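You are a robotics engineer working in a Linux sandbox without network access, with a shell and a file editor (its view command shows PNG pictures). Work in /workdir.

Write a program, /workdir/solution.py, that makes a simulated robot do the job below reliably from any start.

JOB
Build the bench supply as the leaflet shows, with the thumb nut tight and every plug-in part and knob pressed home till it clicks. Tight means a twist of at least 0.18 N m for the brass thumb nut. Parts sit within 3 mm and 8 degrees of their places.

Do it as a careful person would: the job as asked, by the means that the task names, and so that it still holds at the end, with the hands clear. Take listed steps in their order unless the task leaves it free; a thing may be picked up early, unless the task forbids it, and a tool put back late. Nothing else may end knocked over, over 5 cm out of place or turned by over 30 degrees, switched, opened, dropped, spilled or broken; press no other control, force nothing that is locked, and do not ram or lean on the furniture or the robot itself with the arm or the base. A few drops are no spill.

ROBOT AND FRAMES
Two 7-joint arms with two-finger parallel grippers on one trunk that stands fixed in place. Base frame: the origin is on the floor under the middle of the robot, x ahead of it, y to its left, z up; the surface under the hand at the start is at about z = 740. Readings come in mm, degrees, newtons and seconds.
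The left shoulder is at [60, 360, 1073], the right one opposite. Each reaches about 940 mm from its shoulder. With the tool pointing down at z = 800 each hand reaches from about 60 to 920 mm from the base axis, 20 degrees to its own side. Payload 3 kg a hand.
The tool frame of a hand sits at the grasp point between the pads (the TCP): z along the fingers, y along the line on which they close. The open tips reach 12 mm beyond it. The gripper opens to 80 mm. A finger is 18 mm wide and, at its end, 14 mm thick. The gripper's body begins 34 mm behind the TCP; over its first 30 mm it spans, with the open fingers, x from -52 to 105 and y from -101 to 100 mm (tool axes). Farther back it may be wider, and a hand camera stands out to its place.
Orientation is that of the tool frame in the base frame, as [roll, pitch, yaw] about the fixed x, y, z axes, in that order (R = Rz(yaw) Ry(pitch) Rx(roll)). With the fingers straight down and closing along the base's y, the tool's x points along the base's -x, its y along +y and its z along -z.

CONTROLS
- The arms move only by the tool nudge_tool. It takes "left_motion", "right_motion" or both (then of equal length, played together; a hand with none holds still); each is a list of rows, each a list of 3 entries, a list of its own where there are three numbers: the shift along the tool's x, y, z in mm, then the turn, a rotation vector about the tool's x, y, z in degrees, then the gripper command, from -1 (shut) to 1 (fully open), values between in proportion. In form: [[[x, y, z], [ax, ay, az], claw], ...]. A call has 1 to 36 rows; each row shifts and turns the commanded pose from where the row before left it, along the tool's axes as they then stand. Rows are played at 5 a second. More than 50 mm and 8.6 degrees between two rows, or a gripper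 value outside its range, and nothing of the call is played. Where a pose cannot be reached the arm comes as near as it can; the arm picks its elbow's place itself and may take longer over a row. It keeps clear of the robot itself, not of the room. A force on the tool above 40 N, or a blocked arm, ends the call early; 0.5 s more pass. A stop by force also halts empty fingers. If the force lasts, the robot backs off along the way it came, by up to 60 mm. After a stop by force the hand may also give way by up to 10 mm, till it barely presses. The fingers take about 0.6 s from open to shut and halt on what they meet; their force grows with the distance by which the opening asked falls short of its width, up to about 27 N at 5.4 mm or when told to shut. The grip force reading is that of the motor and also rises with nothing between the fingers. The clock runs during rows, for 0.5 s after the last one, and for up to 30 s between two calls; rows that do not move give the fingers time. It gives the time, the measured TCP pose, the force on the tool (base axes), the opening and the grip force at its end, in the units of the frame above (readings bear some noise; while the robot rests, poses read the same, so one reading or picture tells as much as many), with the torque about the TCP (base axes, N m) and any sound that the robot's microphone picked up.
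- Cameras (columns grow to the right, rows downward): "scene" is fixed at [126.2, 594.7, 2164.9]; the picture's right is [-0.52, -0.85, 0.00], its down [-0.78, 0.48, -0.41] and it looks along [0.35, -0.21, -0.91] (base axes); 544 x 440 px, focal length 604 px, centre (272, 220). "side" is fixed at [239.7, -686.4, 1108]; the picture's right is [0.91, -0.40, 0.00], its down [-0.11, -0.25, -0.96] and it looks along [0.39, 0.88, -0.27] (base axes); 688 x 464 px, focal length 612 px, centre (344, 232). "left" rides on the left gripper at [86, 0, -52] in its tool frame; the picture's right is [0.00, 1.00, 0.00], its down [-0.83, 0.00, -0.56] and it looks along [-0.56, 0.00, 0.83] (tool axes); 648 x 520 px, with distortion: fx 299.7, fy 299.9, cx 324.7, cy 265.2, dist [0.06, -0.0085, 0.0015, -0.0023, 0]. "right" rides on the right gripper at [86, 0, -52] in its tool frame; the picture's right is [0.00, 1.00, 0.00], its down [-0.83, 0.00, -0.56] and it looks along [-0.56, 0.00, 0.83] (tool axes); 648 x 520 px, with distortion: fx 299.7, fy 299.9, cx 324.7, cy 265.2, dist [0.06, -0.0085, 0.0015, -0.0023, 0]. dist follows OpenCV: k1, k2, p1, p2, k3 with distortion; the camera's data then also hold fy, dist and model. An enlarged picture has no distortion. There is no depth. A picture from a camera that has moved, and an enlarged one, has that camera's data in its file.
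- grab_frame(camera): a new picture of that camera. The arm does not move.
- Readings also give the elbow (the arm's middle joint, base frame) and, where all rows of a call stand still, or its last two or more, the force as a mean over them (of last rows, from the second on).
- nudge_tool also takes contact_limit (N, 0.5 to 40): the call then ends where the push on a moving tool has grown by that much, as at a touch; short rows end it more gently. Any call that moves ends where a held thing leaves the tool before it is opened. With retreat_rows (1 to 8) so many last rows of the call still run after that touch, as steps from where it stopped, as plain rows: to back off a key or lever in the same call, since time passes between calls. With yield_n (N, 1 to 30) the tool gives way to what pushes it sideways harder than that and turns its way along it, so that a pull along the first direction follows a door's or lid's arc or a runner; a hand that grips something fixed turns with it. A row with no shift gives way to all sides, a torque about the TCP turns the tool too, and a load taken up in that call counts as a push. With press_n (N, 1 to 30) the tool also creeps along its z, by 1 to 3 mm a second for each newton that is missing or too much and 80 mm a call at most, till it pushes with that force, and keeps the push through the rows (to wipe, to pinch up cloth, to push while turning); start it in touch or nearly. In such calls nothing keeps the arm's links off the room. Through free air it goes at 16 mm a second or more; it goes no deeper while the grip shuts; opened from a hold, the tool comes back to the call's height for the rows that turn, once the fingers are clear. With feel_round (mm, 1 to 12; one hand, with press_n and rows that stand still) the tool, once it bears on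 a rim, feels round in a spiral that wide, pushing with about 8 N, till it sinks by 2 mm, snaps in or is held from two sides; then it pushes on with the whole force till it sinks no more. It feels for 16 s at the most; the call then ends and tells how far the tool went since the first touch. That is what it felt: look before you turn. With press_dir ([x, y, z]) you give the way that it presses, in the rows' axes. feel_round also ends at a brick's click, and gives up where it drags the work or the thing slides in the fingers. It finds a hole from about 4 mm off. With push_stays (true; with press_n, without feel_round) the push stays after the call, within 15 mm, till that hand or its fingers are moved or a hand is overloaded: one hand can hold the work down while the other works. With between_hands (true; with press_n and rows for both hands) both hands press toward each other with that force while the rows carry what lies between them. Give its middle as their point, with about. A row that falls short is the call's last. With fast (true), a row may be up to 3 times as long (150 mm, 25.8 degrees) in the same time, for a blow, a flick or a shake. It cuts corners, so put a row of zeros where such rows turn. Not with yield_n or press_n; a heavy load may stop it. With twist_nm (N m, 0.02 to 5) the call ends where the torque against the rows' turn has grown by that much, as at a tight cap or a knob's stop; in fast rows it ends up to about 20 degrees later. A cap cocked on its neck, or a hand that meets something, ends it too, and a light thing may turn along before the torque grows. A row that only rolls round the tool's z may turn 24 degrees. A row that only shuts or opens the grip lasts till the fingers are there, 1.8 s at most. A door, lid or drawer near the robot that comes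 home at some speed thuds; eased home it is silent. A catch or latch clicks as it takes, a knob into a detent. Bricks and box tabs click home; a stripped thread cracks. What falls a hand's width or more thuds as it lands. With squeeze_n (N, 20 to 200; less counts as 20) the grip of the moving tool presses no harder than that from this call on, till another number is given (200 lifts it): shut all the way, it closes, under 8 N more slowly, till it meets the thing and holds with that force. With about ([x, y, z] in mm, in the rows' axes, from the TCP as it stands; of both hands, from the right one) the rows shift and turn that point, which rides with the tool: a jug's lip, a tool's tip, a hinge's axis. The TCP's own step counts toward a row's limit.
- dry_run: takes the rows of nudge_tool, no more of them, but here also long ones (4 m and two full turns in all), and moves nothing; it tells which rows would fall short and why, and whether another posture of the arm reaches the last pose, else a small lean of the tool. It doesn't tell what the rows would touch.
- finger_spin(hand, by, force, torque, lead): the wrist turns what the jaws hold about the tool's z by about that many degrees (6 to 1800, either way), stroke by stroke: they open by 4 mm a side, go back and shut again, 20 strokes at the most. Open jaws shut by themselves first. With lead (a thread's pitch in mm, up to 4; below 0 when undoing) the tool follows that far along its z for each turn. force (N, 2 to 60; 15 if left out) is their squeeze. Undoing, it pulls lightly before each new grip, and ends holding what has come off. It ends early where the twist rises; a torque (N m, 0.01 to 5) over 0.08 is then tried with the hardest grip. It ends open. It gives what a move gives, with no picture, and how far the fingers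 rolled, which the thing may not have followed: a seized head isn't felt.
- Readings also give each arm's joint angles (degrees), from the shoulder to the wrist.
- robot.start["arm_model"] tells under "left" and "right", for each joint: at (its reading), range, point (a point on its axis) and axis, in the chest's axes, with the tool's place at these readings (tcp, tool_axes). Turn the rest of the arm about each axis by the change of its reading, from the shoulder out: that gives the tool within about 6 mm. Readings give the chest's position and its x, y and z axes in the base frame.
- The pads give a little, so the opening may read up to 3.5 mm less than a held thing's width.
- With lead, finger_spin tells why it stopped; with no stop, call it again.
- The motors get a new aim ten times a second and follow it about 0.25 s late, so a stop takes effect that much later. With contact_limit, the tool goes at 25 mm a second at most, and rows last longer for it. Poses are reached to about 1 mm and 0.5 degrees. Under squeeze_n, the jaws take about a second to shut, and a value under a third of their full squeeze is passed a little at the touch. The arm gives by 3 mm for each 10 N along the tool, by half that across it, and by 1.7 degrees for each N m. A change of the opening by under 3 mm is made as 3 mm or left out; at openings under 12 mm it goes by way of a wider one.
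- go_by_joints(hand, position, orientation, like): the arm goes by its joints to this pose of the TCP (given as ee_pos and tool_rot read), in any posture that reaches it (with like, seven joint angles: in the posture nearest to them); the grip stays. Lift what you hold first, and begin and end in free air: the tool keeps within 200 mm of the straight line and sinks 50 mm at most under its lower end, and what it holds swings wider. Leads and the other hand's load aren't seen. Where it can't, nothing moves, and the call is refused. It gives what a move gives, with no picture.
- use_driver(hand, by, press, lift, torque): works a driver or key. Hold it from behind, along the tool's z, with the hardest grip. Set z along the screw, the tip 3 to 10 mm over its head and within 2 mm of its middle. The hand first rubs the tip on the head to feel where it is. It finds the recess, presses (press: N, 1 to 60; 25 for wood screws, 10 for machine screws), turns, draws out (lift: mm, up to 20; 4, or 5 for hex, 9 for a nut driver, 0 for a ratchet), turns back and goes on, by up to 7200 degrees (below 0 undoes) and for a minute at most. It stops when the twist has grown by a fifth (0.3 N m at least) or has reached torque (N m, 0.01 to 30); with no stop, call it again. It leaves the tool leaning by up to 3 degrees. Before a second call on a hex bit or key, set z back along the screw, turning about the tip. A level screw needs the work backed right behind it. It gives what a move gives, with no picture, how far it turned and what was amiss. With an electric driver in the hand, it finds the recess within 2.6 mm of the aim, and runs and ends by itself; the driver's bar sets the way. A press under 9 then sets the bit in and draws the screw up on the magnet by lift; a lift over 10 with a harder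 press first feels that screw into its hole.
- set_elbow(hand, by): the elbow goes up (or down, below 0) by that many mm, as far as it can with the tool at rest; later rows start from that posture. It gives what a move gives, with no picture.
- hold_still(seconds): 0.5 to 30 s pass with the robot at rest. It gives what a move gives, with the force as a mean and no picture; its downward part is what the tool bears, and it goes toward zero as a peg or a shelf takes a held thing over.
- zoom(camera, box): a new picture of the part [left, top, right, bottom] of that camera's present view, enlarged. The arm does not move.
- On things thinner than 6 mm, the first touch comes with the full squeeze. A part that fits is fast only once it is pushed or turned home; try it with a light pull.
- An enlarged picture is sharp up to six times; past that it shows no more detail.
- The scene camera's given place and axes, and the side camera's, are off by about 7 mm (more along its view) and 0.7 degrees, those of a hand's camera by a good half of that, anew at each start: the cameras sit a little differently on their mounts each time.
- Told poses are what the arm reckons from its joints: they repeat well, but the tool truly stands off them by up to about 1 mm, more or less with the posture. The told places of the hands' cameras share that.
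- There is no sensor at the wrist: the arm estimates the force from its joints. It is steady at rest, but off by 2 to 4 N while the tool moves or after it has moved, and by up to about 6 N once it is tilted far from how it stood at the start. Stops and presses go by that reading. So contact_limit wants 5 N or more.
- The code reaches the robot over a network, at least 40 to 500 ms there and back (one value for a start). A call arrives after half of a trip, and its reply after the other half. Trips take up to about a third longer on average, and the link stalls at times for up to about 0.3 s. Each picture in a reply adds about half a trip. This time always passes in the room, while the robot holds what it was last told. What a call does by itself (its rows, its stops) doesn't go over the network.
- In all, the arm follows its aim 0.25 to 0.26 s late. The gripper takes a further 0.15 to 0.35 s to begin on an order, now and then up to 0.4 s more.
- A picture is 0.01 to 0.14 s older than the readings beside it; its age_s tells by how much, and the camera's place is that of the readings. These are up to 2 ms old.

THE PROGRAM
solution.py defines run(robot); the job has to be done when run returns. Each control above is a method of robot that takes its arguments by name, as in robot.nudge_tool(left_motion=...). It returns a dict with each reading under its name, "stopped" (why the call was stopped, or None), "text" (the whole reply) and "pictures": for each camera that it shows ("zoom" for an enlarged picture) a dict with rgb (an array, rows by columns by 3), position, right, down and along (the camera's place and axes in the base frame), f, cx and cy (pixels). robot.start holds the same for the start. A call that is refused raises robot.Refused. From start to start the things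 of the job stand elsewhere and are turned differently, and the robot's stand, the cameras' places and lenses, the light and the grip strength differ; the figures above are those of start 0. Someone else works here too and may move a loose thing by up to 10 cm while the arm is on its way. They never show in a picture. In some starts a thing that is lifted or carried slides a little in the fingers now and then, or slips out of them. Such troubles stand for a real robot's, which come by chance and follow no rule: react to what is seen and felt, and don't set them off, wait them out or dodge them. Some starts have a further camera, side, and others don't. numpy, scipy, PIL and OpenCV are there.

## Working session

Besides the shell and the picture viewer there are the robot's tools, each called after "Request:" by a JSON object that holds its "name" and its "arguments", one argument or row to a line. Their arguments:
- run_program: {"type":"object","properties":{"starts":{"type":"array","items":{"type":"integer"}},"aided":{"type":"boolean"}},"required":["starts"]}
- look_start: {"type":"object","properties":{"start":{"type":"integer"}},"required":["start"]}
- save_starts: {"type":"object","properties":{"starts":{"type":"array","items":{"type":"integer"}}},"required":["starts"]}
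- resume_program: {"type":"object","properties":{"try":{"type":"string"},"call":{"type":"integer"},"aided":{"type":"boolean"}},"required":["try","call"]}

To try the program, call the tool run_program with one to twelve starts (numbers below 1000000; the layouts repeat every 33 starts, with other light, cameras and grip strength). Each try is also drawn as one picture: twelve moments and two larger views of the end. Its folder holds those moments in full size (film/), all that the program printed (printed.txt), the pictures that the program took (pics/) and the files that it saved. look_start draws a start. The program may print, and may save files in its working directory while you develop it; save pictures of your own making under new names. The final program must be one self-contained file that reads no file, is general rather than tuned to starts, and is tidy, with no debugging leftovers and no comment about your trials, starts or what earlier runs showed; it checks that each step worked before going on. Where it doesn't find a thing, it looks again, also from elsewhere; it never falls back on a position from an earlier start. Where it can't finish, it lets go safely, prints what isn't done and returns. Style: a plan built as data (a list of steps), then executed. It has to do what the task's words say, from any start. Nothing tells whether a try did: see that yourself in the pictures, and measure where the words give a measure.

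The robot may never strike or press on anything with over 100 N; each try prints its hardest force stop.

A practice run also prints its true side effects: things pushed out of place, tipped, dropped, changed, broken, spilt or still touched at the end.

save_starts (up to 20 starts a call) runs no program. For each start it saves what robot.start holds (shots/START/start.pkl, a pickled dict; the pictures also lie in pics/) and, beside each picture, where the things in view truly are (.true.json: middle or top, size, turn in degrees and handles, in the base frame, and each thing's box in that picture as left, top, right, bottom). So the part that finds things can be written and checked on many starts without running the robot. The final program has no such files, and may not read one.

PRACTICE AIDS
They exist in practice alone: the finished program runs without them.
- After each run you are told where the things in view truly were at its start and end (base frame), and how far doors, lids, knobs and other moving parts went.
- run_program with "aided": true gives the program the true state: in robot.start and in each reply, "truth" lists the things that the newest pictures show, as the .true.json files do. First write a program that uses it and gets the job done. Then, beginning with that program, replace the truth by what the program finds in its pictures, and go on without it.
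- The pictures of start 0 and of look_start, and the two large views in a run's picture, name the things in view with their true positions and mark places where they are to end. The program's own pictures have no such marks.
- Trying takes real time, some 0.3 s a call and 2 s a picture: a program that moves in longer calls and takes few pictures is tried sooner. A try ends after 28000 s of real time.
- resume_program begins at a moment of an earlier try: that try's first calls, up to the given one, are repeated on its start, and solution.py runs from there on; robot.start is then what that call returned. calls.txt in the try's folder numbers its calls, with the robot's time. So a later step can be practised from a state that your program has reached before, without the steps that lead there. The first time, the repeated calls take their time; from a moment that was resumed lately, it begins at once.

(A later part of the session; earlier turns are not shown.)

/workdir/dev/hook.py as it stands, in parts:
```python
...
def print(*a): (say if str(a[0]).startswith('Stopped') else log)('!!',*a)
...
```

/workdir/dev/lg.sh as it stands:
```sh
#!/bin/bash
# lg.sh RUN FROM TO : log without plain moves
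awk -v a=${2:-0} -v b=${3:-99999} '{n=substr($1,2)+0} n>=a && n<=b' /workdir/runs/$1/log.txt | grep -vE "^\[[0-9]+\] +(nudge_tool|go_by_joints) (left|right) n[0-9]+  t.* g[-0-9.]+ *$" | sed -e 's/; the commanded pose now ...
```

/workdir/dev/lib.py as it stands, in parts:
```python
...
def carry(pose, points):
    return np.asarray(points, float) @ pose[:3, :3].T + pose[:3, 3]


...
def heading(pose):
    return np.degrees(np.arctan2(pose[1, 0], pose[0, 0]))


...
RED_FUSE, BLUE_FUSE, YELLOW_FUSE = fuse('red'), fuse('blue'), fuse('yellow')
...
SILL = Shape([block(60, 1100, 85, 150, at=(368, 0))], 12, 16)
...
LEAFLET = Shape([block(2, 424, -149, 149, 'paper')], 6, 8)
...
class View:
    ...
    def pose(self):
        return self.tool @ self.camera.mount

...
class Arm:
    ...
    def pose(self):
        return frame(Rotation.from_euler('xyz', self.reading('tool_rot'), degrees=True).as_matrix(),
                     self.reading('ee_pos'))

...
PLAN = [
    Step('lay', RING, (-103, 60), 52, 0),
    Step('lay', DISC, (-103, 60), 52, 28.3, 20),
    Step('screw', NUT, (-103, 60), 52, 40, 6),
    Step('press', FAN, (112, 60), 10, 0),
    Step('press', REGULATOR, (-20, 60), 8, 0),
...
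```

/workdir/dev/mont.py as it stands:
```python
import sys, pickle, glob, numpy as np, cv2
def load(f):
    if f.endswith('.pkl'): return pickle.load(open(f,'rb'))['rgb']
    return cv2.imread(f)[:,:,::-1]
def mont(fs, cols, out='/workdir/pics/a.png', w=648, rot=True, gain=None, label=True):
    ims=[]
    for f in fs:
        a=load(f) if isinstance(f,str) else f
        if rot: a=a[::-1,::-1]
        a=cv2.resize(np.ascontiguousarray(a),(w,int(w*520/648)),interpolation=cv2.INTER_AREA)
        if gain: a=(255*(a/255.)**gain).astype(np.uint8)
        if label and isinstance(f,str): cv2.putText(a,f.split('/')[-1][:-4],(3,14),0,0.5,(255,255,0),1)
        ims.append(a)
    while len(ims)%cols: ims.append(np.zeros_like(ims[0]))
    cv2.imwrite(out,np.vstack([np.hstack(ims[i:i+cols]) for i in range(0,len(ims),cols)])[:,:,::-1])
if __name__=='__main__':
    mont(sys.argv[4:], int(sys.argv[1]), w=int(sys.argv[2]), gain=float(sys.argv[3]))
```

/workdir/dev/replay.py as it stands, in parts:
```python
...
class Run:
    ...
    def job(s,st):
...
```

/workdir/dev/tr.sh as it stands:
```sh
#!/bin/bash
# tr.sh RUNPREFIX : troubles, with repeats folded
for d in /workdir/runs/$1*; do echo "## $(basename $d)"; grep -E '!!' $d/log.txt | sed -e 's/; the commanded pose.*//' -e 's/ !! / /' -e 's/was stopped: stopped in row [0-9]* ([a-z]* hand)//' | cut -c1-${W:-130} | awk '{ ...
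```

Request:
{"name": "run_program", "arguments": {
  "starts": [33,34,35,36,43,44,45,48,49,51,52,54],
  "aided": true
}}

```text
start 33: the program ran to its end; ended at 1986 s after 1113 calls; force stops 0; side effects: none; picture: runs/032_start33/film.png
truly, at the start (base frame, mm): supply chassis middle [616.0, 244.0, 786.0], turned -90.0 degrees; ring transformer middle [762.0, 639.0, 766.0], turned -91.0 degrees; clamp disc middle [507.0, 661.0, 753.0], turned -36.0 degrees; brass thumb nut middle [673.0, 688.0, 747.0], turned -153.0 degrees; finned regulator middle [746.0, 296.0, 763.0], turned 84.0 degrees; finned regulator middle [442.0, -42.0, 751.0], turned -120.0 degrees; fan cassette middle [671.0, -48.0, 761.0], turned 102.0 degrees; square rectifier middle [839.0, 561.0, 748.0], turned 34.0 degrees; blue capacitor middle [577.0, 635.0, 763.0], turned 113.0 degrees; blue capacitor middle [435.0, 622.0, 751.0], turned -53.0 degrees; blue capacitor middle [614.0, 587.0, 763.0], turned 114.0 degrees; blue capacitor middle [655.0, 486.0, 763.0], turned -127.0 degrees; orange relay middle [819.0, -51.0, 750.0], turned -4.0 degrees; orange relay middle [793.0, -188.0, 750.0], turned 136.0 degrees; red blade fuse middle [487.0, 514.0, 755.0], turned -180.0 degrees; blue blade fuse middle [472.0, 187.0, 745.0], turned -68.0 degrees
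truly, at the end (base frame, mm): supply chassis middle [616.0, 244.0, 786.0], turned -90.0 degrees; ring transformer middle [676.0, 347.0, 782.0], turned -150.0 degrees; clamp disc middle [675.0, 347.0, 802.0], turned -128.0 degrees; brass thumb nut middle [675.0, 347.0, 815.0], turned -171.0 degrees; finned regulator middle [676.0, 199.0, 788.0], turned 90.0 degrees; finned regulator middle [675.0, 264.0, 788.0], turned 90.0 degrees; fan cassette middle [676.0, 132.0, 800.0], turned 90.0 degrees; square rectifier middle [609.0, 362.0, 776.0], turned 90.0 degrees; blue capacitor middle [613.0, 196.0, 787.0], turned 161.0 degrees; blue capacitor middle [613.0, 236.0, 786.0], turned -142.0 degrees; blue capacitor middle [613.0, 276.0, 786.0], turned -26.0 degrees; blue capacitor middle [614.0, 316.0, 787.0], turned 91.0 degrees; orange relay middle [610.0, 119.0, 785.0], turned 90.0 degrees; orange relay middle [610.0, 157.0, 785.0], turned 90.0 degrees; red blade fuse middle [551.0, 366.0, 787.0], turned -90.0 degrees; blue blade fuse middle [551.0, 332.0, 787.0], turned -90.0 degrees
[1113] real 3805s, 219 pictures

start 34: the program ran to its end; ended at 2108 s after 1062 calls; force stops 0; side effects: none; picture: runs/032_start34/film.png
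truly, at the start (base frame, mm): supply chassis middle [666.0, 244.0, 786.0], turned -90.0 degrees; ring transformer middle [767.0, 679.0, 754.0], turned -46.0 degrees; clamp disc middle [368.0, 389.0, 746.0], turned -174.0 degrees; brass thumb nut middle [585.0, 500.0, 759.0], turned -134.0 degrees; finned regulator middle [506.0, 220.0, 751.0], turned -11.0 degrees; finned regulator middle [714.0, 42.0, 763.0], turned -118.0 degrees; fan cassette middle [639.0, 2.0, 761.0], turned -178.0 degrees; square rectifier middle [836.0, 521.0, 760.0], turned 39.0 degrees; blue capacitor middle [552.0, 494.0, 763.0], turned 35.0 degrees; blue capacitor middle [517.0, 571.0, 751.0], turned -176.0 degrees; blue capacitor middle [729.0, 460.0, 763.0], turned 33.0 degrees; blue capacitor middle [498.0, 418.0, 751.0], turned -23.0 degrees; orange relay middle [583.0, -86.0, 762.0], turned -177.0 degrees; orange relay middle [522.0, 115.0, 750.0], turned 4.0 degrees; red blade fuse middle [668.0, 585.0, 757.0], turned 57.0 degrees; blue blade fuse middle [511.0, 278.0, 745.0], turned -133.0 degrees
truly, at the end (base frame, mm): supply chassis middle [666.0, 244.0, 786.0], turned -90.0 degrees; ring transformer middle [726.0, 347.0, 782.0], turned 79.0 degrees; clamp disc middle [726.0, 347.0, 802.0], turned -65.0 degrees; brass thumb nut middle [726.0, 347.0, 815.0], turned -36.0 degrees; finned regulator middle [726.0, 199.0, 788.0], turned -90.0 degrees; finned regulator middle [726.0, 264.0, 788.0], turned 90.0 degrees; fan cassette middle [726.0, 132.0, 800.0], turned 90.0 degrees; square rectifier middle [659.0, 362.0, 776.0], turned 0.0 degrees; blue capacitor middle [664.0, 276.0, 786.0], turned -127.0 degrees; blue capacitor middle [664.0, 196.0, 786.0], turned 86.0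 degrees; blue capacitor middle [663.0, 237.0, 787.0], turned 101.0 degrees; blue capacitor middle [663.0, 316.0, 787.0], turned 124.0 degrees; orange relay middle [659.0, 119.0, 785.0], turned -90.0 degrees; orange relay middle [660.0, 157.0, 786.0], turned -90.0 degrees; red blade fuse middle [601.0, 366.0, 787.0], turned -90.0 degrees; blue blade fuse middle [601.0, 332.0, 786.0], turned 90.0 degrees
[1054] !! Stopped, as no yellow fuse is to be seen. Not done: yellow fuse, terminal, terminal, red knob, white knob
[1062] real 3683s, 237 pictures

start 35: the program ran to its end; ended at 1988 s after 1137 calls; force stops 0; side effects: none; picture: runs/032_start35/film.png
truly, at the start (base frame, mm): supply chassis middle [616.0, 244.0, 786.0], turned -90.0 degrees; ring transformer middle [714.0, 551.0, 766.0], turned -107.0 degrees; clamp disc middle [831.0, 527.0, 746.0], turned 130.0 degrees; brass thumb nut middle [689.0, 475.0, 759.0], turned 54.0 degrees; finned regulator middle [454.0, 3.0, 751.0], turned 85.0 degrees; finned regulator middle [584.0, -144.0, 763.0], turned 155.0 degrees; fan cassette middle [681.0, -61.0, 761.0], turned 130.0 degrees; square rectifier middle [469.0, 393.0, 748.0], turned 123.0 degrees; blue capacitor middle [739.0, 677.0, 751.0], turned -107.0 degrees; blue capacitor middle [544.0, 496.0, 763.0], turned 88.0 degrees; blue capacitor middle [442.0, 336.0, 751.0], turned 70.0 degrees; blue capacitor middle [819.0, 649.0, 751.0], turned -13.0 degrees; orange relay middle [470.0, 149.0, 756.0], turned -163.0 degrees; orange relay middle [456.0, -44.0, 750.0], turned -107.0 degrees; red blade fuse middle [581.0, 475.0, 757.0], turned 121.0 degrees; blue blade fuse middle [575.0, 661.0, 745.0], turned 4.0 degrees
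truly, at the end (base frame, mm): supply chassis middle [616.0, 244.0, 786.0], turned -90.0 degrees; ring transformer middle [677.0, 347.0, 782.0], turned -170.0 degrees; clamp disc middle [676.0, 346.0, 802.0], turned 172.0 degrees; brass thumb nut middle [676.0, 347.0, 815.0], turned 24.0 degrees; finned regulator middle [676.0, 199.0, 788.0], turned -90.0 degrees; finned regulator middle [676.0, 264.0, 788.0], turned 90.0 degrees; fan cassette middle [676.0, 132.0, 800.0], turned -90.0 degrees; square rectifier middle [610.0, 362.0, 776.0], turned -90.0 degrees; blue capacitor middle [614.0, 236.0, 786.0], turned 144.0 degrees; blue capacitor middle [614.0, 276.0, 786.0], turned 46.0 degrees; blue capacitor middle [614.0, 316.0, 786.0], turned -60.0 degrees; blue capacitor middle [614.0, 196.0, 786.0], turned -54.0 degrees; orange relay middle [610.0, 156.0, 785.0], turned 90.0 degrees; orange relay middle [609.0, 119.0, 785.0], turned -90.0 degrees; red blade fuse middle [552.0, 366.0, 786.0], turned 90.0 degrees; blue blade fuse middle [552.0, 332.0, 787.0], turned 90.0 degrees
[1137] real 3898s, 231 pictures

start 36: the program ran to its end; ended at 2188 s after 1227 calls; force stops 0; side effects: none; picture: runs/032_start36/film.png
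truly, at the start (base frame, mm): supply chassis middle [616.0, 294.0, 786.0], turned -90.0 degrees; ring transformer middle [780.0, 711.0, 761.0], turned -106.0 degrees; clamp disc middle [757.0, 542.0, 758.0], turned 96.0 degrees; brass thumb nut middle [728.0, 650.0, 759.0], turned 170.0 degrees; finned regulator middle [476.0, 190.0, 759.0], turned -151.0 degrees; finned regulator middle [577.0, 122.0, 763.0], turned -24.0 degrees; fan cassette middle [711.0, -147.0, 749.0], turned 1.0 degrees; square rectifier middle [673.0, 564.0, 760.0], turned -8.0 degrees; blue capacitor middle [441.0, 575.0, 751.0], turned 19.0 degrees; blue capacitor middle [705.0, 511.0, 763.0], turned 81.0 degrees; blue capacitor middle [607.0, 668.0, 763.0], turned 34.0 degrees; blue capacitor middle [398.0, 438.0, 751.0], turned -173.0 degrees; orange relay middle [662.0, 65.0, 762.0], turned 137.0 degrees; orange relay middle [700.0, -70.0, 762.0], turned -83.0 degrees; red blade fuse middle [581.0, 722.0, 745.0], turned -127.0 degrees; blue blade fuse middle [488.0, 702.0, 750.0], turned 140.0 degrees
truly, at the end (base frame, mm): supply chassis middle [616.0, 294.0, 786.0], turned -90.0 degrees; ring transformer middle [675.0, 398.0, 782.0], turned -12.0 degrees; clamp disc middle [676.0, 397.0, 802.0], turned 99.0 degrees; brass thumb nut middle [676.0, 397.0, 815.0], turned 95.0 degrees; finned regulator middle [676.0, 249.0, 788.0], turned 90.0 degrees; finned regulator middle [676.0, 314.0, 788.0], turned -90.0 degrees; fan cassette middle [676.0, 182.0, 800.0], turned 90.0 degrees; square rectifier middle [610.0, 412.0, 776.0], turned -90.0 degrees; blue capacitor middle [613.0, 287.0, 787.0], turned 125.0 degrees; blue capacitor middle [614.0, 326.0, 786.0], turned -56.0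 degrees; blue capacitor middle [613.0, 246.0, 787.0], turned 117.0 degrees; blue capacitor middle [613.0, 366.0, 787.0], turned 56.0 degrees; orange relay middle [608.0, 169.0, 786.0], turned -90.0 degrees; orange relay middle [610.0, 208.0, 785.0], turned 90.0 degrees; red blade fuse middle [551.0, 416.0, 787.0], turned 90.0 degrees; blue blade fuse middle [551.0, 382.0, 786.0], turned -90.0 degrees
[1227] real 4213s, 237 pictures

start 43: the program ran to its end; ended at 2466 s after 1261 calls; force stops 0; side effects: none; picture: runs/032_start43/film.png
truly, at the start (base frame, mm): supply chassis middle [616.0, 294.0, 786.0], turned -90.0 degrees; ring transformer middle [653.0, 572.0, 766.0], turned 176.0 degrees; clamp disc middle [446.0, 728.0, 746.0], turned 139.0 degrees; brass thumb nut middle [834.0, 554.0, 747.0], turned -56.0 degrees; finned regulator middle [606.0, 86.0, 763.0], turned 46.0 degrees; finned regulator middle [820.0, -91.0, 751.0], turned 114.0 degrees; fan cassette middle [681.0, -59.0, 761.0], turned 175.0 degrees; square rectifier middle [437.0, 628.0, 748.0], turned 178.0 degrees; blue capacitor middle [500.0, 602.0, 763.0], turned -19.0 degrees; blue capacitor middle [743.0, 348.0, 763.0], turned 84.0 degrees; blue capacitor middle [685.0, 724.0, 751.0], turned 38.0 degrees; blue capacitor middle [450.0, 307.0, 751.0], turned 32.0 degrees; orange relay middle [731.0, 437.0, 762.0], turned 124.0 degrees; orange relay middle [664.0, 89.0, 762.0], turned 155.0 degrees; red blade fuse middle [651.0, 750.0, 745.0], turned 33.0 degrees; blue blade fuse middle [614.0, 695.0, 756.0], turned 90.0 degrees
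truly, at the end (base frame, mm): supply chassis middle [616.0, 294.0, 786.0], turned -90.0 degrees; ring transformer middle [675.0, 398.0, 782.0], turned 116.0 degrees; clamp disc middle [676.0, 397.0, 802.0], turned 77.0 degrees; brass thumb nut middle [676.0, 397.0, 815.0], turned -20.0 degrees; finned regulator middle [676.0, 314.0, 788.0], turned -90.0 degrees; finned regulator middle [676.0, 249.0, 788.0], turned 90.0 degrees; fan cassette middle [676.0, 182.0, 800.0], turned 90.0 degrees; square rectifier middle [610.0, 412.0, 776.0], turned -180.0 degrees; blue capacitor middle [614.0, 246.0, 786.0], turned -170.0 degrees; blue capacitor middle [614.0, 326.0, 786.0], turned 76.0 degrees; blue capacitor middle [613.0, 286.0, 787.0], turned 107.0 degrees; blue capacitor middle [613.0, 366.0, 787.0], turned -128.0 degrees; orange relay middle [610.0, 207.0, 785.0], turned -90.0 degrees; orange relay middle [609.0, 169.0, 786.0], turned -89.0 degrees; red blade fuse middle [551.0, 416.0, 787.0], turned 90.0 degrees; blue blade fuse middle [551.0, 382.0, 787.0], turned 90.0 degrees
[1261] real 4328s, 249 pictures

start 44: the program ran to its end; ended at 2439 s after 1166 calls; force stops 0; side effects: none; picture: runs/032_start44/film.png
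truly, at the start (base frame, mm): supply chassis middle [616.0, 344.0, 786.0], turned -90.0 degrees; ring transformer middle [531.0, 796.0, 754.0], turned 24.0 degrees; clamp disc middle [372.0, 743.0, 746.0], turned 64.0 degrees; brass thumb nut middle [629.0, 731.0, 759.0], turned 1.0 degrees; finned regulator middle [556.0, 24.0, 763.0], turned 5.0 degrees; finned regulator middle [502.0, 144.0, 763.0], turned 117.0 degrees; fan cassette middle [840.0, -5.0, 749.0], turned 119.0 degrees; square rectifier middle [565.0, 725.0, 760.0], turned -102.0 degrees; blue capacitor middle [563.0, 579.0, 763.0], turned -103.0 degrees; blue capacitor middle [482.0, 369.0, 759.0], turned -180.0 degrees; blue capacitor middle [786.0, 715.0, 763.0], turned -152.0 degrees; blue capacitor middle [742.0, 382.0, 763.0], turned -133.0 degrees; orange relay middle [764.0, 48.0, 762.0], turned 123.0 degrees; orange relay middle [747.0, 159.0, 762.0], turned -121.0 degrees; red blade fuse middle [468.0, 397.0, 745.0], turned -31.0 degrees; blue blade fuse middle [734.0, 307.0, 757.0], turned 175.0 degrees
truly, at the end (base frame, mm): supply chassis middle [615.0, 345.0, 786.0], turned -90.0 degrees; ring transformer middle [676.0, 447.0, 782.0], turned 90.0 degrees; clamp disc middle [675.0, 448.0, 802.0], turned 9.0 degrees; brass thumb nut middle [676.0, 447.0, 815.0], turned -76.0 degrees; finned regulator middle [674.0, 299.0, 788.0], turned -91.0 degrees; finned regulator middle [675.0, 364.0, 788.0], turned 89.0 degrees; fan cassette middle [674.0, 232.0, 800.0], turned 89.0 degrees; square rectifier middle [610.0, 463.0, 776.0], turned 0.0 degrees; blue capacitor middle [613.0, 377.0, 787.0], turned 138.0 degrees; blue capacitor middle [612.0, 417.0, 787.0], turned 140.0 degrees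; blue capacitor middle [613.0, 337.0, 787.0], turned 124.0 degrees; blue capacitor middle [612.0, 297.0, 786.0], turned 136.0 degrees; orange relay middle [607.0, 220.0, 786.0], turned 90.0 degrees; orange relay middle [608.0, 258.0, 786.0], turned 89.0 degrees; red blade fuse middle [552.0, 467.0, 787.0], turned -90.0 degrees; blue blade fuse middle [552.0, 433.0, 787.0], turned -90.0 degrees
[1166] real 4270s, 231 pictures

start 45: the program ran to its end; ended at 2235 s after 1197 calls; force stops 0; side effects: none; picture: runs/032_start45/film.png
truly, at the start (base frame, mm): supply chassis middle [616.0, 194.0, 786.0], turned -90.0 degrees; ring transformer middle [673.0, 602.0, 764.0], turned 82.0 degrees; clamp disc middle [721.0, 510.0, 758.0], turned -150.0 degrees; brass thumb nut middle [811.0, 580.0, 747.0], turned 90.0 degrees; finned regulator middle [785.0, -51.0, 763.0], turned -10.0 degrees; finned regulator middle [745.0, 198.0, 763.0], turned -36.0 degrees; fan cassette middle [744.0, 26.0, 761.0], turned 128.0 degrees; square rectifier middle [466.0, 359.0, 748.0], turned -80.0 degrees; blue capacitor middle [601.0, 593.0, 763.0], turned 128.0 degrees; blue capacitor middle [830.0, 498.0, 751.0], turned -34.0 degrees; blue capacitor middle [466.0, 561.0, 751.0], turned -148.0 degrees; blue capacitor middle [525.0, 510.0, 763.0], turned -55.0 degrees; orange relay middle [462.0, -124.0, 750.0], turned -130.0 degrees; orange relay middle [631.0, -96.0, 762.0], turned 22.0 degrees; red blade fuse middle [502.0, 425.0, 757.0], turned -25.0 degrees; blue blade fuse middle [493.0, 191.0, 757.0], turned 180.0 degrees
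truly, at the end (base frame, mm): supply chassis middle [616.0, 195.0, 786.0], turned -90.0 degrees; ring transformer middle [675.0, 298.0, 782.0], turned -11.0 degrees; clamp disc middle [676.0, 298.0, 802.0], turned 144.0 degrees; brass thumb nut middle [675.0, 298.0, 815.0], turned 49.0 degrees; finned regulator middle [676.0, 215.0, 788.0], turned -90.0 degrees; finned regulator middle [676.0, 150.0, 788.0], turned -90.0 degrees; fan cassette middle [676.0, 83.0, 800.0], turned 90.0 degrees; square rectifier middle [609.0, 313.0, 776.0], turned -90.0 degrees; blue capacitor middle [613.0, 187.0, 787.0], turned 149.0 degrees; blue capacitor middle [614.0, 147.0, 786.0], turned 28.0 degrees; blue capacitor middle [614.0, 227.0, 787.0], turned 30.0 degrees; blue capacitor middle [613.0, 267.0, 786.0], turned 170.0 degrees; orange relay middle [610.0, 70.0, 785.0], turned -89.0 degrees; orange relay middle [610.0, 108.0, 785.0], turned -90.0 degrees; red blade fuse middle [551.0, 317.0, 787.0], turned -90.0 degrees; blue blade fuse middle [552.0, 283.0, 787.0], turned 90.0 degrees
[1197] real 4011s, 231 pictures

start 48: the program ran to its end; ended at 2304 s after 1171 calls; force stops 0; side effects: none; picture: runs/032_start48/film.png
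truly, at the start (base frame, mm): supply chassis middle [716.0, 194.0, 786.0], turned -90.0 degrees; ring transformer middle [874.0, 552.0, 766.0], turned 3.0 degrees; clamp disc middle [542.0, 331.0, 746.0], turned 46.0 degrees; brass thumb nut middle [790.0, 607.0, 750.0], turned 113.0 degrees; finned regulator middle [539.0, -15.0, 751.0], turned 52.0 degrees; finned regulator middle [672.0, -134.0, 763.0], turned 96.0 degrees; fan cassette middle [912.0, -150.0, 756.0], turned 0.0 degrees; square rectifier middle [927.0, 474.0, 748.0], turned -94.0 degrees; blue capacitor middle [742.0, 445.0, 763.0], turned -59.0 degrees; blue capacitor middle [637.0, 455.0, 763.0], turned 90.0 degrees; blue capacitor middle [671.0, 562.0, 763.0], turned 4.0 degrees; blue capacitor middle [565.0, 533.0, 751.0], turned 54.0 degrees; orange relay middle [775.0, -124.0, 762.0], turned -58.0 degrees; orange relay middle [871.0, -60.0, 762.0], turned 94.0 degrees; red blade fuse middle [833.0, 323.0, 757.0], turned -180.0 degrees; blue blade fuse middle [535.0, 228.0, 745.0], turned -104.0 degrees
truly, at the end (base frame, mm): supply chassis middle [716.0, 195.0, 786.0], turned -90.0 degrees; ring transformer middle [775.0, 299.0, 782.0], turned -49.0 degrees; clamp disc middle [775.0, 297.0, 802.0], turned 166.0 degrees; brass thumb nut middle [775.0, 298.0, 815.0], turned -135.0 degrees; finned regulator middle [775.0, 215.0, 788.0], turned 90.0 degrees; finned regulator middle [776.0, 150.0, 788.0], turned 90.0 degrees; fan cassette middle [776.0, 83.0, 800.0], turned -90.0 degrees; square rectifier middle [709.0, 313.0, 776.0], turned 180.0 degrees; blue capacitor middle [713.0, 227.0, 786.0], turned -162.0 degrees; blue capacitor middle [713.0, 267.0, 787.0], turned 154.0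 degrees; blue capacitor middle [714.0, 147.0, 787.0], turned 157.0 degrees; blue capacitor middle [714.0, 187.0, 786.0], turned 146.0 degrees; orange relay middle [710.0, 70.0, 785.0], turned -89.0 degrees; orange relay middle [710.0, 108.0, 785.0], turned -90.0 degrees; red blade fuse middle [651.0, 317.0, 787.0], turned 90.0 degrees; blue blade fuse middle [651.0, 283.0, 787.0], turned 90.0 degrees
[1171] real 4208s, 228 pictures

start 49: the program ran to its end; ended at 2447 s after 1265 calls; force stops 0; side effects: none; picture: runs/032_start49/film.png
truly, at the start (base frame, mm): supply chassis middle [616.0, 244.0, 786.0], turned -90.0 degrees; ring transformer middle [605.0, 622.0, 766.0], turned 25.0 degrees; clamp disc middle [856.0, 648.0, 746.0], turned -7.0 degrees; brass thumb nut middle [503.0, 579.0, 759.0], turned -19.0 degrees; finned regulator middle [526.0, 66.0, 763.0], turned 73.0 degrees; finned regulator middle [608.0, -147.0, 763.0], turned 116.0 degrees; fan cassette middle [452.0, 33.0, 749.0], turned 64.0 degrees; square rectifier middle [454.0, 501.0, 748.0], turned 110.0 degrees; blue capacitor middle [700.0, 464.0, 763.0], turned -10.0 degrees; blue capacitor middle [663.0, 680.0, 751.0], turned -19.0 degrees; blue capacitor middle [611.0, 695.0, 751.0], turned -46.0 degrees; blue capacitor middle [442.0, 303.0, 751.0], turned -94.0 degrees; orange relay middle [818.0, -43.0, 750.0], turned 12.0 degrees; orange relay middle [491.0, -120.0, 762.0], turned -179.0 degrees; red blade fuse middle [517.0, 666.0, 745.0], turned -26.0 degrees; blue blade fuse middle [755.0, 224.0, 757.0], turned 57.0 degrees
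truly, at the end (base frame, mm): supply chassis middle [616.0, 245.0, 786.0], turned -90.0 degrees; ring transformer middle [676.0, 348.0, 782.0], turned -38.0 degrees; clamp disc middle [675.0, 347.0, 802.0], turned -59.0 degrees; brass thumb nut middle [676.0, 348.0, 815.0], turned -36.0 degrees; finned regulator middle [676.0, 265.0, 788.0], turned 90.0 degrees; finned regulator middle [676.0, 200.0, 788.0], turned 90.0 degrees; fan cassette middle [676.0, 133.0, 800.0], turned -90.0 degrees; square rectifier middle [610.0, 363.0, 776.0], turned -90.0 degrees; blue capacitor middle [614.0, 237.0, 786.0], turned -165.0 degrees; blue capacitor middle [614.0, 277.0, 786.0], turned -127.0 degrees; blue capacitor middle [614.0, 197.0, 786.0], turned -134.0 degrees; blue capacitor middle [614.0, 317.0, 786.0], turned 125.0 degrees; orange relay middle [610.0, 157.0, 786.0], turned -89.0 degrees; orange relay middle [609.0, 120.0, 786.0], turned -90.0 degrees; red blade fuse middle [551.0, 367.0, 787.0], turned 90.0 degrees; blue blade fuse middle [551.0, 333.0, 787.0], turned -90.0 degrees
[1265] real 4290s, 249 pictures

start 51: the program ran to its end; ended at 1934 s after 1065 calls; force stops 0; side effects: none; picture: runs/032_start51/film.png
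truly, at the start (base frame, mm): supply chassis middle [623.0, 215.0, 786.0], turned -94.0 degrees; ring transformer middle [783.0, 565.0, 766.0], turned -26.0 degrees; clamp disc middle [557.0, 443.0, 758.0], turned 95.0 degrees; brass thumb nut middle [569.0, 644.0, 747.0], turned 169.0 degrees; finned regulator middle [814.0, -153.0, 757.0], turned 99.0 degrees; finned regulator middle [607.0, -21.0, 763.0], turned 6.0 degrees; fan cassette middle [644.0, -197.0, 761.0], turned -84.0 degrees; square rectifier middle [558.0, 591.0, 760.0], turned -56.0 degrees; blue capacitor middle [494.0, 520.0, 763.0], turned 37.0 degrees; blue capacitor middle [457.0, 250.0, 751.0], turned -6.0 degrees; blue capacitor middle [446.0, 292.0, 751.0], turned 169.0 degrees; blue capacitor middle [464.0, 364.0, 751.0], turned -165.0 degrees; orange relay middle [620.0, -135.0, 762.0], turned 138.0 degrees; orange relay middle [504.0, -131.0, 762.0], turned 159.0 degrees; red blade fuse middle [574.0, 540.0, 757.0], turned -95.0 degrees; blue blade fuse middle [656.0, 551.0, 757.0], turned -56.0 degrees
truly, at the end (base frame, mm): supply chassis middle [623.0, 215.0, 786.0], turned -94.0 degrees; ring transformer middle [691.0, 314.0, 782.0], turned -89.0 degrees; clamp disc middle [690.0, 314.0, 802.0], turned 121.0 degrees; brass thumb nut middle [690.0, 314.0, 815.0], turned -124.0 degrees; finned regulator middle [679.0, 166.0, 788.0], turned -94.0 degrees; finned regulator middle [684.0, 231.0, 788.0], turned -94.0 degrees; fan cassette middle [674.0, 99.0, 800.0], turned 86.0 degrees; square rectifier middle [625.0, 333.0, 776.0], turned -5.0 degrees; blue capacitor middle [617.0, 167.0, 786.0], turned -61.0 degrees; blue capacitor middle [626.0, 287.0, 786.0], turned -133.0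 degrees; blue capacitor middle [622.0, 247.0, 786.0], turned -138.0 degrees; blue capacitor middle [620.0, 207.0, 786.0], turned 113.0 degrees; orange relay middle [610.0, 129.0, 785.0], turned -94.0 degrees; orange relay middle [606.0, 91.0, 786.0], turned -94.0 degrees; red blade fuse middle [567.0, 341.0, 787.0], turned -94.0 degrees; blue blade fuse middle [565.0, 307.0, 786.0], turned -94.0 degrees
[1065] real 3790s, 206 pictures

start 52: the program ran to its end; ended at 2104 s after 1079 calls; force stops 0; side effects: none; picture: runs/032_start52/film.png
truly, at the start (base frame, mm): supply chassis middle [666.0, 194.0, 786.0], turned -90.0 degrees; ring transformer middle [857.0, 614.0, 760.0], turned 92.0 degrees; clamp disc middle [630.0, 592.0, 758.0], turned 35.0 degrees; brass thumb nut middle [551.0, 405.0, 759.0], turned -152.0 degrees; finned regulator middle [629.0, -44.0, 763.0], turned -63.0 degrees; finned regulator middle [626.0, 16.0, 763.0], turned 10.0 degrees; fan cassette middle [652.0, -124.0, 761.0], turned -173.0 degrees; square rectifier middle [545.0, 572.0, 760.0], turned -118.0 degrees; blue capacitor middle [615.0, 639.0, 751.0], turned 59.0 degrees; blue capacitor middle [488.0, 340.0, 751.0], turned 120.0 degrees; blue capacitor middle [521.0, 172.0, 751.0], turned -4.0 degrees; blue capacitor middle [552.0, 509.0, 763.0], turned 96.0 degrees; orange relay middle [775.0, -155.0, 762.0], turned 29.0 degrees; orange relay middle [865.0, -168.0, 750.0], turned -16.0 degrees; red blade fuse middle [655.0, 490.0, 757.0], turned -108.0 degrees; blue blade fuse middle [871.0, 461.0, 745.0], turned -121.0 degrees
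truly, at the end (base frame, mm): supply chassis middle [665.0, 195.0, 786.0], turned -91.0 degrees; ring transformer middle [727.0, 297.0, 782.0], turned 43.0 degrees; clamp disc middle [725.0, 297.0, 802.0], turned 95.0 degrees; brass thumb nut middle [726.0, 297.0, 815.0], turned -2.0 degrees; finned regulator middle [725.0, 214.0, 788.0], turned 89.0 degrees; finned regulator middle [725.0, 149.0, 788.0], turned -91.0 degrees; fan cassette middle [724.0, 82.0, 800.0], turned 90.0 degrees; square rectifier middle [660.0, 313.0, 776.0], turned -91.0 degrees; blue capacitor middle [663.0, 147.0, 786.0], turned -147.0 degrees; blue capacitor middle [663.0, 227.0, 787.0], turned 54.0 degrees; blue capacitor middle [664.0, 267.0, 786.0], turned 176.0 degrees; blue capacitor middle [663.0, 187.0, 786.0], turned 123.0 degrees; orange relay middle [657.0, 70.0, 786.0], turned -90.0 degrees; orange relay middle [658.0, 108.0, 786.0], turned -90.0 degrees; red blade fuse middle [602.0, 318.0, 786.0], turned -91.0 degrees; blue blade fuse middle [602.0, 284.0, 786.0], turned 89.0 degrees
[1079] real 3992s, 211 pictures

start 54: the program ran to its end; ended at 2358 s after 1229 calls; force stops 0; side effects: none; picture: runs/032_start54/film.png
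truly, at the start (base frame, mm): supply chassis middle [616.0, 344.0, 786.0], turned -90.0 degrees; ring transformer middle [812.0, 722.0, 761.0], turned -32.0 degrees; clamp disc middle [730.0, 736.0, 758.0], turned -6.0 degrees; brass thumb nut middle [620.0, 658.0, 759.0], turned 60.0 degrees; finned regulator middle [466.0, 265.0, 757.0], turned 76.0 degrees; finned regulator middle [637.0, 139.0, 763.0], turned -107.0 degrees; fan cassette middle [751.0, 247.0, 761.0], turned 130.0 degrees; square rectifier middle [529.0, 786.0, 748.0], turned -51.0 degrees; blue capacitor middle [459.0, 670.0, 751.0], turned 130.0 degrees; blue capacitor middle [817.0, 636.0, 751.0], turned 67.0 degrees; blue capacitor middle [648.0, 576.0, 763.0], turned 37.0 degrees; blue capacitor middle [458.0, 609.0, 751.0], turned -132.0 degrees; orange relay middle [583.0, 163.0, 762.0], turned -79.0 degrees; orange relay middle [741.0, 190.0, 762.0], turned -2.0 degrees; red blade fuse middle [447.0, 359.0, 745.0], turned 170.0 degrees; blue blade fuse middle [592.0, 714.0, 757.0], turned 40.0 degrees
truly, at the end (base frame, mm): supply chassis middle [616.0, 344.0, 786.0], turned -90.0 degrees; ring transformer middle [676.0, 447.0, 782.0], turned -102.0 degrees; clamp disc middle [675.0, 447.0, 802.0], turned 88.0 degrees; brass thumb nut middle [676.0, 447.0, 815.0], turned -13.0 degrees; finned regulator middle [676.0, 364.0, 788.0], turned 90.0 degrees; finned regulator middle [676.0, 299.0, 788.0], turned 90.0 degrees; fan cassette middle [676.0, 232.0, 800.0], turned -90.0 degrees; square rectifier middle [610.0, 462.0, 776.0], turned -180.0 degrees; blue capacitor middle [614.0, 296.0, 786.0], turned 82.0 degrees; blue capacitor middle [614.0, 336.0, 786.0], turned 140.0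 degrees; blue capacitor middle [614.0, 416.0, 786.0], turned 102.0 degrees; blue capacitor middle [614.0, 376.0, 787.0], turned -148.0 degrees; orange relay middle [610.0, 219.0, 785.0], turned -90.0 degrees; orange relay middle [610.0, 257.0, 785.0], turned 90.0 degrees; red blade fuse middle [552.0, 466.0, 787.0], turned -90.0 degrees; blue blade fuse middle [552.0, 432.0, 787.0], turned -90.0 degrees
[1229] real 4165s, 235 pictures
```

```bash
cd /workdir; bash dev/tr.sh 032
```

```text
## 032_start33
[271] regulator: the regulator is not where it was seen
## 032_start34
[686] relay: the right hand was stopped: stopped (right hand): the held thing left the tool
[919]..[982] x3 yellow fuse: there is no way to take the yellow fuse
[1054] Stopped, as no yellow fuse is to be seen. Not done: yellow fuse, terminal, terminal, red knob, white knob
## 032_start35
[171] fan: the fan is not where it was seen
[201] fan: the left hand was stopped: stopped (left hand): the held thing left the tool
[217] fan: the left hand : the held thing left the tool
[268] regulator: the right hand : the held thing left the tool
## 032_start36
[687] relay: the right hand : the held thing left the tool
[902] yellow fuse: the yellow fuse is not where it was seen
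[944]..[957] x2 yellow fuse: it has moved in the fingers
[1152] red knob: the left hand was stopped: stopped (left hand): the held thing left the tool
## 032_start43
[493] capacitor: the left hand was stopped: stopped (left hand): the held thing left the tool
[623] capacitor: the right hand : the held thing left the tool
[810] relay: the left hand : the held thing left the tool
[1146] red knob: it has moved in the fingers
[1215] white knob: the jaws shut to 0 mm instead of 22 mm
[1226] white knob: the white knob is not where it was seen
## 032_start44
[173] REFUSED go_by_joints it found no way there; nothing moved
[428] capacitor: the right hand was stopped: stopped (right hand): the held thing left the tool
[651] relay: the right hand was stopped: stopped (right hand): the held thing left the tool
[865]..[875] x2 blue fuse: it has moved in the fingers
[881] blue fuse: it is not in the fingers as it should be
## 032_start45
[175] fan: the right hand was stopped: stopped (right hand): the held thing left the tool
[186] fan: the fan is not where it was seen
[280] regulator: the left hand : the held thing left the tool
[661] capacitor: the right hand was stopped: stopped (right hand): the held thing left the tool
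[682] capacitor: the right hand : the held thing left the tool
## 032_start48
[946]..[956] x2 yellow fuse: it has moved in the fingers
## 032_start49
[193] fan: the left hand was stopped: stopped (left hand): the held thing left the tool
[212] fan: the right hand : the held thing left the tool
[349] regulator: the right hand was stopped: stopped (right hand): the held thing left the tool
[511] capacitor: the right hand : the held thing left the tool
[607] capacitor: the jaws shut to 0 mm instead of 22 mm
[668] capacitor: the capacitor is not where it was seen
[857] red fuse: the left hand was stopped: stopped (left hand): the held thing left the tool
[1128] terminal: the right hand was stopped: stopped (right hand): the held thing left the tool
## 032_start51
## 032_start52
[523] capacitor: the capacitor is not where it was seen
## 032_start54
[320] regulator: the right hand was stopped: stopped (right hand): the held thing left the tool
[578] capacitor: the right hand was stopped: stopped (right hand): the held thing left the tool
[771] relay: the left hand was stopped: stopped (left hand): the held thing left the tool
[792] relay: the right hand : the held thing left the tool
```

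```bash
cd /workdir; rm -f pics/a.png; python3 dev/mont.py 4 480 1 runs/032_start*/final0.jpg; ls -la pics/a.png
```

```text
-rw-r--r-- 1 agent agent 3267184 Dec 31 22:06 pics/a.png
```

View /workdir/pics/a.png

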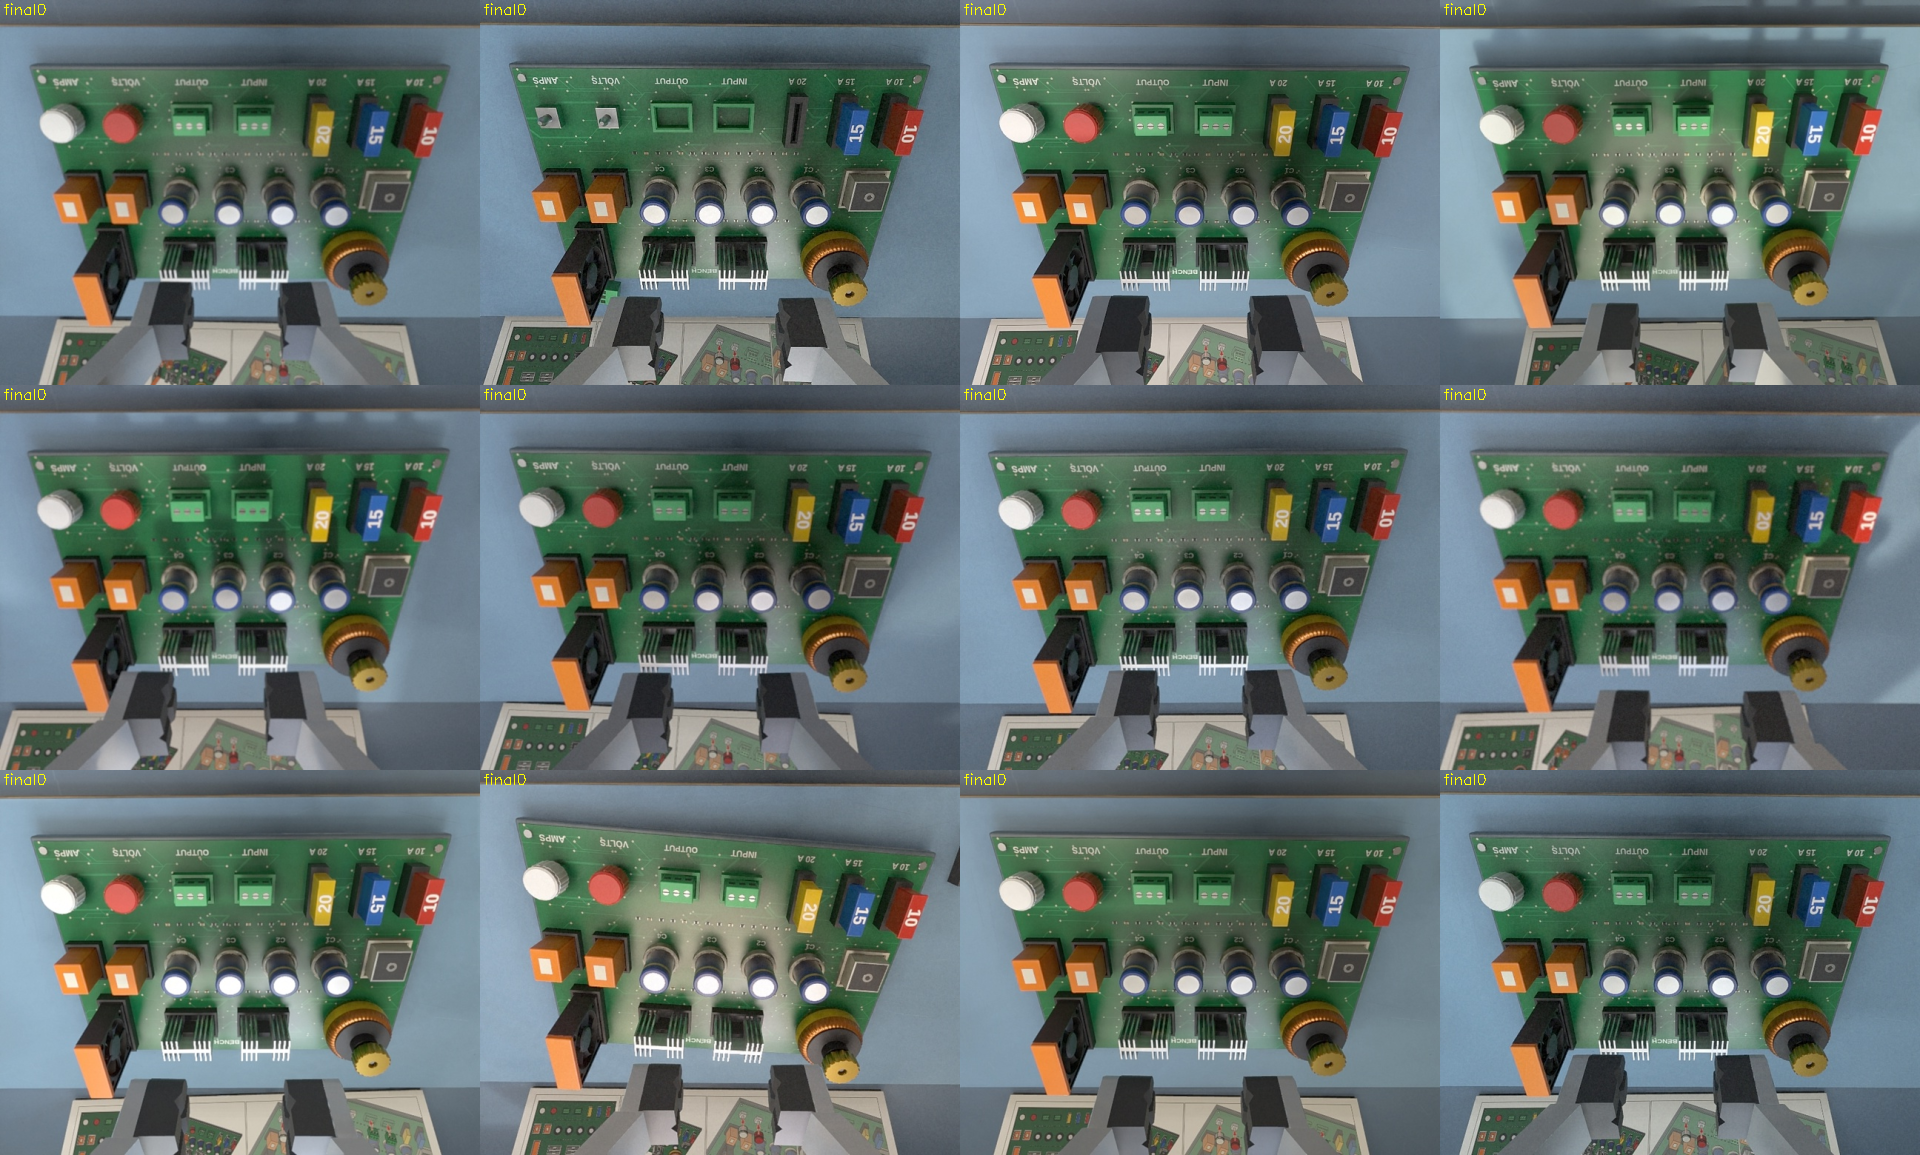

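```bash
cd /workdir; W=260 bash dev/lg.sh 032_start34 895 1062 | head -90; ls runs/032_start34/o09* runs/032_start34/o10* | xargs -n1 basename | tr '\n' ' '
```

```text
[896] held blue fuse 0.46/0.99 moved [-0.1 -0.1 0. 0.1 0.6 0. ] err[-0.3 -0.3 -0.2] tilt 0.7/0 0.1s
[896] board [665.6 244. 767.9] yaw -90.0 0.88
[897] left n2 {'contact_limit': 10} t1761 p[601.7 333. 826.3] r[179.8 0. 90.2] F[-0.7 -0.3 0.8] o29.2 g35.0 
[898] held blue fuse 0.38/0.94 moved [ 0.1 -0. -0. 0. 0.1 -0. ] err[ 0.2 -0.4 -0.1] tilt 0.2/0 0.1s
[898] board [665.9 244. 768.1] yaw -89.8 0.95
[900] left n10 {'contact_limit': 7} t1764 p[601.8 332.6 810.7] r[179.4 -0.1 90.2] F[0.2 0.3 0.6] o29.2 g34.9 stopped in row 7 (left hand): CONTACT 
[907] left n3 t1773 p[600.9 332.3 803.8] r[178.7 -0.2 90.2] F[ 3. 0.5 17.2] o29.2 g35.1 heard: snap
[910] left n4 {'contact_limit': 15} t1778 p[599.8 332.2 849.5] r[179.5 0. 90.2] F[-1.1 -0.6 0.5] o36.2 g0.2 
[911] home blue fuse True 0.93 [ 0.4 -0.4 -0.2 -1. 1.5 -0.9] err[ 0.6 -0.2 0.2] tilt 0.1/0
[911] == pick yellow fuse real 3236s
[911] plan pick NONE 0.7s
[911] snatch NONE 23.6s
[915] part yellow fuse 0.64/0.94 at [894.9 658.3 744.5] moved [2.1 0.9] 
[915] settled [894.6 657.8 745. ] 
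[915] plan pick NONE 0.2s
[915] snatch NONE 6.6s
[915] == make_room yellow fuse real 3280s
[915] drag None 4.2s
[919] find 1/1 1s: yellow fu 0.76 [895. 658. 745.] t88
[919] find 0/0 0s: 
[919] !! yellow fuse: there is no way to take the yellow fuse
[919] == recover yellow fuse real 3296s
[921] == pick yellow fuse real 3298s
[921] plan pick NONE 0.1s
[921] snatch NONE 8.8s
[923] part yellow fuse 0.64/0.96 at [895.1 657.9 745. ] moved [0.1 0.6] 
[923] settled [895.3 657.9 745.1] 
[923] plan pick NONE 0.2s
[923] snatch NONE 5.0s
[923] == make_room yellow fuse real 3318s
[923] drag None 2.2s
[927] find 1/1 2s: yellow fu 0.50 [895. 658. 745.] t89
[927] find 1/1 1s: yellow fu 0.50 [895. 658. 745.] t89
[927] !! yellow fuse: there is no way to take the yellow fuse
[927] == recover yellow fuse real 3334s
[953] find 1/1 3s: yellow fu 0.48 [882. 658. 759.] t158
[957] find 0/1 0s: 
[957] find 0/1 26s: 
[975] find 1/1 3s: yellow fu 0.52 [894. 657. 747.] t88
[975] == pick yellow fuse real 3457s
[975] plan pick NONE 0.3s
[975] snatch left askew w30 lean36 c6.1 at [872.7 647.8 756.9] g[-9.3 -0.4 23. ] 13.9s
[978] part yellow fuse 0.68/0.98 at [894.5 657.8 745.3] moved [2.1 1. ] 
[978] settled [894.6 657.9 745.2] 
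[978] plan pick NONE 0.1s
[978] snatch NONE 4.3s
[978] == make_room yellow fuse real 3486s
[978] drag None 3.0s
[982] find 1/1 2s: yellow fu 0.39 [879. 652. 749.] t73
[982] find 1/1 3s: yellow fu 0.39 [879. 652. 749.] t73
[982] !! yellow fuse: there is no way to take the yellow fuse
[982] == recover yellow fuse real 3505s
[1008] find 1/1 2s: yellow fu 0.36 [873. 646. 756.] t18
[1032] find 1/1 3s: yellow fu 0.39 [874. 655. 759.] t17
[1036] find 0/1 0s: 
[1036] find 0/1 33s: 
[1054] find 1/1 2s: yellow fu 0.31 [880. 647. 751.] t41
[1054] !! Stopped, as no yellow fuse is to be seen. Not done: yellow fuse, terminal, terminal, red knob, white knob
[1054] == finish yellow fuse real 3667s
[1062] real 3683s, 237 pictures
o0911_home_bluefuse0.jpg o0915_part_yellowfuse0.jpg o0919_find0.jpg o0919_find1.jpg o0923_part_yellowfuse0.jpg o0927_find0.jpg o0927_find1.jpg o0953_find0.jpg o0953_find1.jpg o0953_find2.jpg o0953_find3.jpg o0953_find4.jpg o0953_find5.jpg o0953_find6.jpg o0953_find7.jpg o0953_find8.jpg o0953_find9.jpg o0957_find0.jpg o0957_find1.jpg o0975_find0.jpg o0975_find1.jpg o0975_find2.jpg o0975_find3.jpg o0975_find4.jpg o0975_find5.jpg o0975_find6.jpg o0978_part_yellowfuse0.jpg o0982_find0.jpg o0982_find1.jpg o1008_find0.jpg o1008_find1.jpg o1008_find2.jpg o1008_find3.jpg o1008_find4.jpg o1008_find5.jpg o1008_find6.jpg o1008_find7.jpg o1008_find8.jpg o1008_find9.jpg o1032_find0.jpg o1032_find1.jpg o1032_find2.jpg o1032_find3.jpg o1032_find4.jpg o1032_find5.jpg o1032_find6.jpg o1032_find7.jpg o1032_find8.jpg o1032_find9.jpg o1036_find0.jpg o1036_find1.jpg o1054_find0.jpg o1054_find1.jpg o1054_find2.jpg o1054_find3.jpg o1054_find4.jpg o1054_find5.jpg o1054_find6.jpg 
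```

```bash
cd /workdir; rm -f pics/a.png; python3 dev/mont.py 3 500 1 runs/032_start34/o0915_part_yellowfuse0.jpg runs/032_start34/o0919_find0.jpg runs/032_start34/o0919_find1.jpg; ls runs/032_start34/film | head -20; cd dev; cat > u2.py <<'EOF'
from replay import *
R=Run('032_start34/')
st=R.states[915]; j=R.job(st); b=j.bench
print('mat',b.mat[:3,3],heading(b.mat),'leaflet',b.leaflet[:3,3],heading(b.leaflet))
for k in sorted(R.states)[:1]:
    print([ (i,p['pose'][:3,3].round()) for i,p in enumerate(R.states[k]['parts']) if PLAN[i].kind is YELLOW_FUSE])
p=[p for p in b.parts if p.kind is YELLOW_FUSE][0]; print(p.pose.round(2))
print('shoulder dist',np.linalg.norm((p.pose[:3,3]-j.left.linkage.points[0])[:2]), j.left.linkage.points[0])
print(carry(b.leaflet,LEAFLET.corners).round())
print(carry(b.mat,SILL.corners).round())
EOF
python3 u2.py
```

```text
00_0s.png
01_44s.png
02_118s.png
03_169s.png
04_233s.png
05_409s.png
06_698s.png
07_1065s.png
08_1244s.png
09_1455s.png
10_1792s.png
11_2108s.png
mat [690.87 243.82 752.13] 0.010007696656862295 leaflet [924.65 201.55 871.82] -0.19489257908216623
[(15, array([894., 657., 746.]))]
[[ -0.01   0.41  -0.91 894.62]
 [ -0.    -0.91  -0.41 657.85]
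 [ -1.     0.     0.01 744.96]
 [  0.     0.     0.     1.  ]]
shoulder dist 886.2032306992045 [  60.   359.9 1073. ]
[[ 847.  -10.  744.]
 [ 999.  -11. 1001.]
 [ 848.  414.  744.]
 [1000.  413. 1000.]
 [ 849.  -10.  743.]
 [1001.  -11. 1000.]
 [ 850.  414.  743.]
 [1002.  413.  999.]]
[[1029. -306.  837.]
 [1029. -306.  902.]
 [1029.  794.  837.]
 [1029.  794.  902.]
 [1089. -306.  836.]
 [1089. -306.  901.]
 [1089.  794.  837.]
 [1089.  794.  902.]]
```

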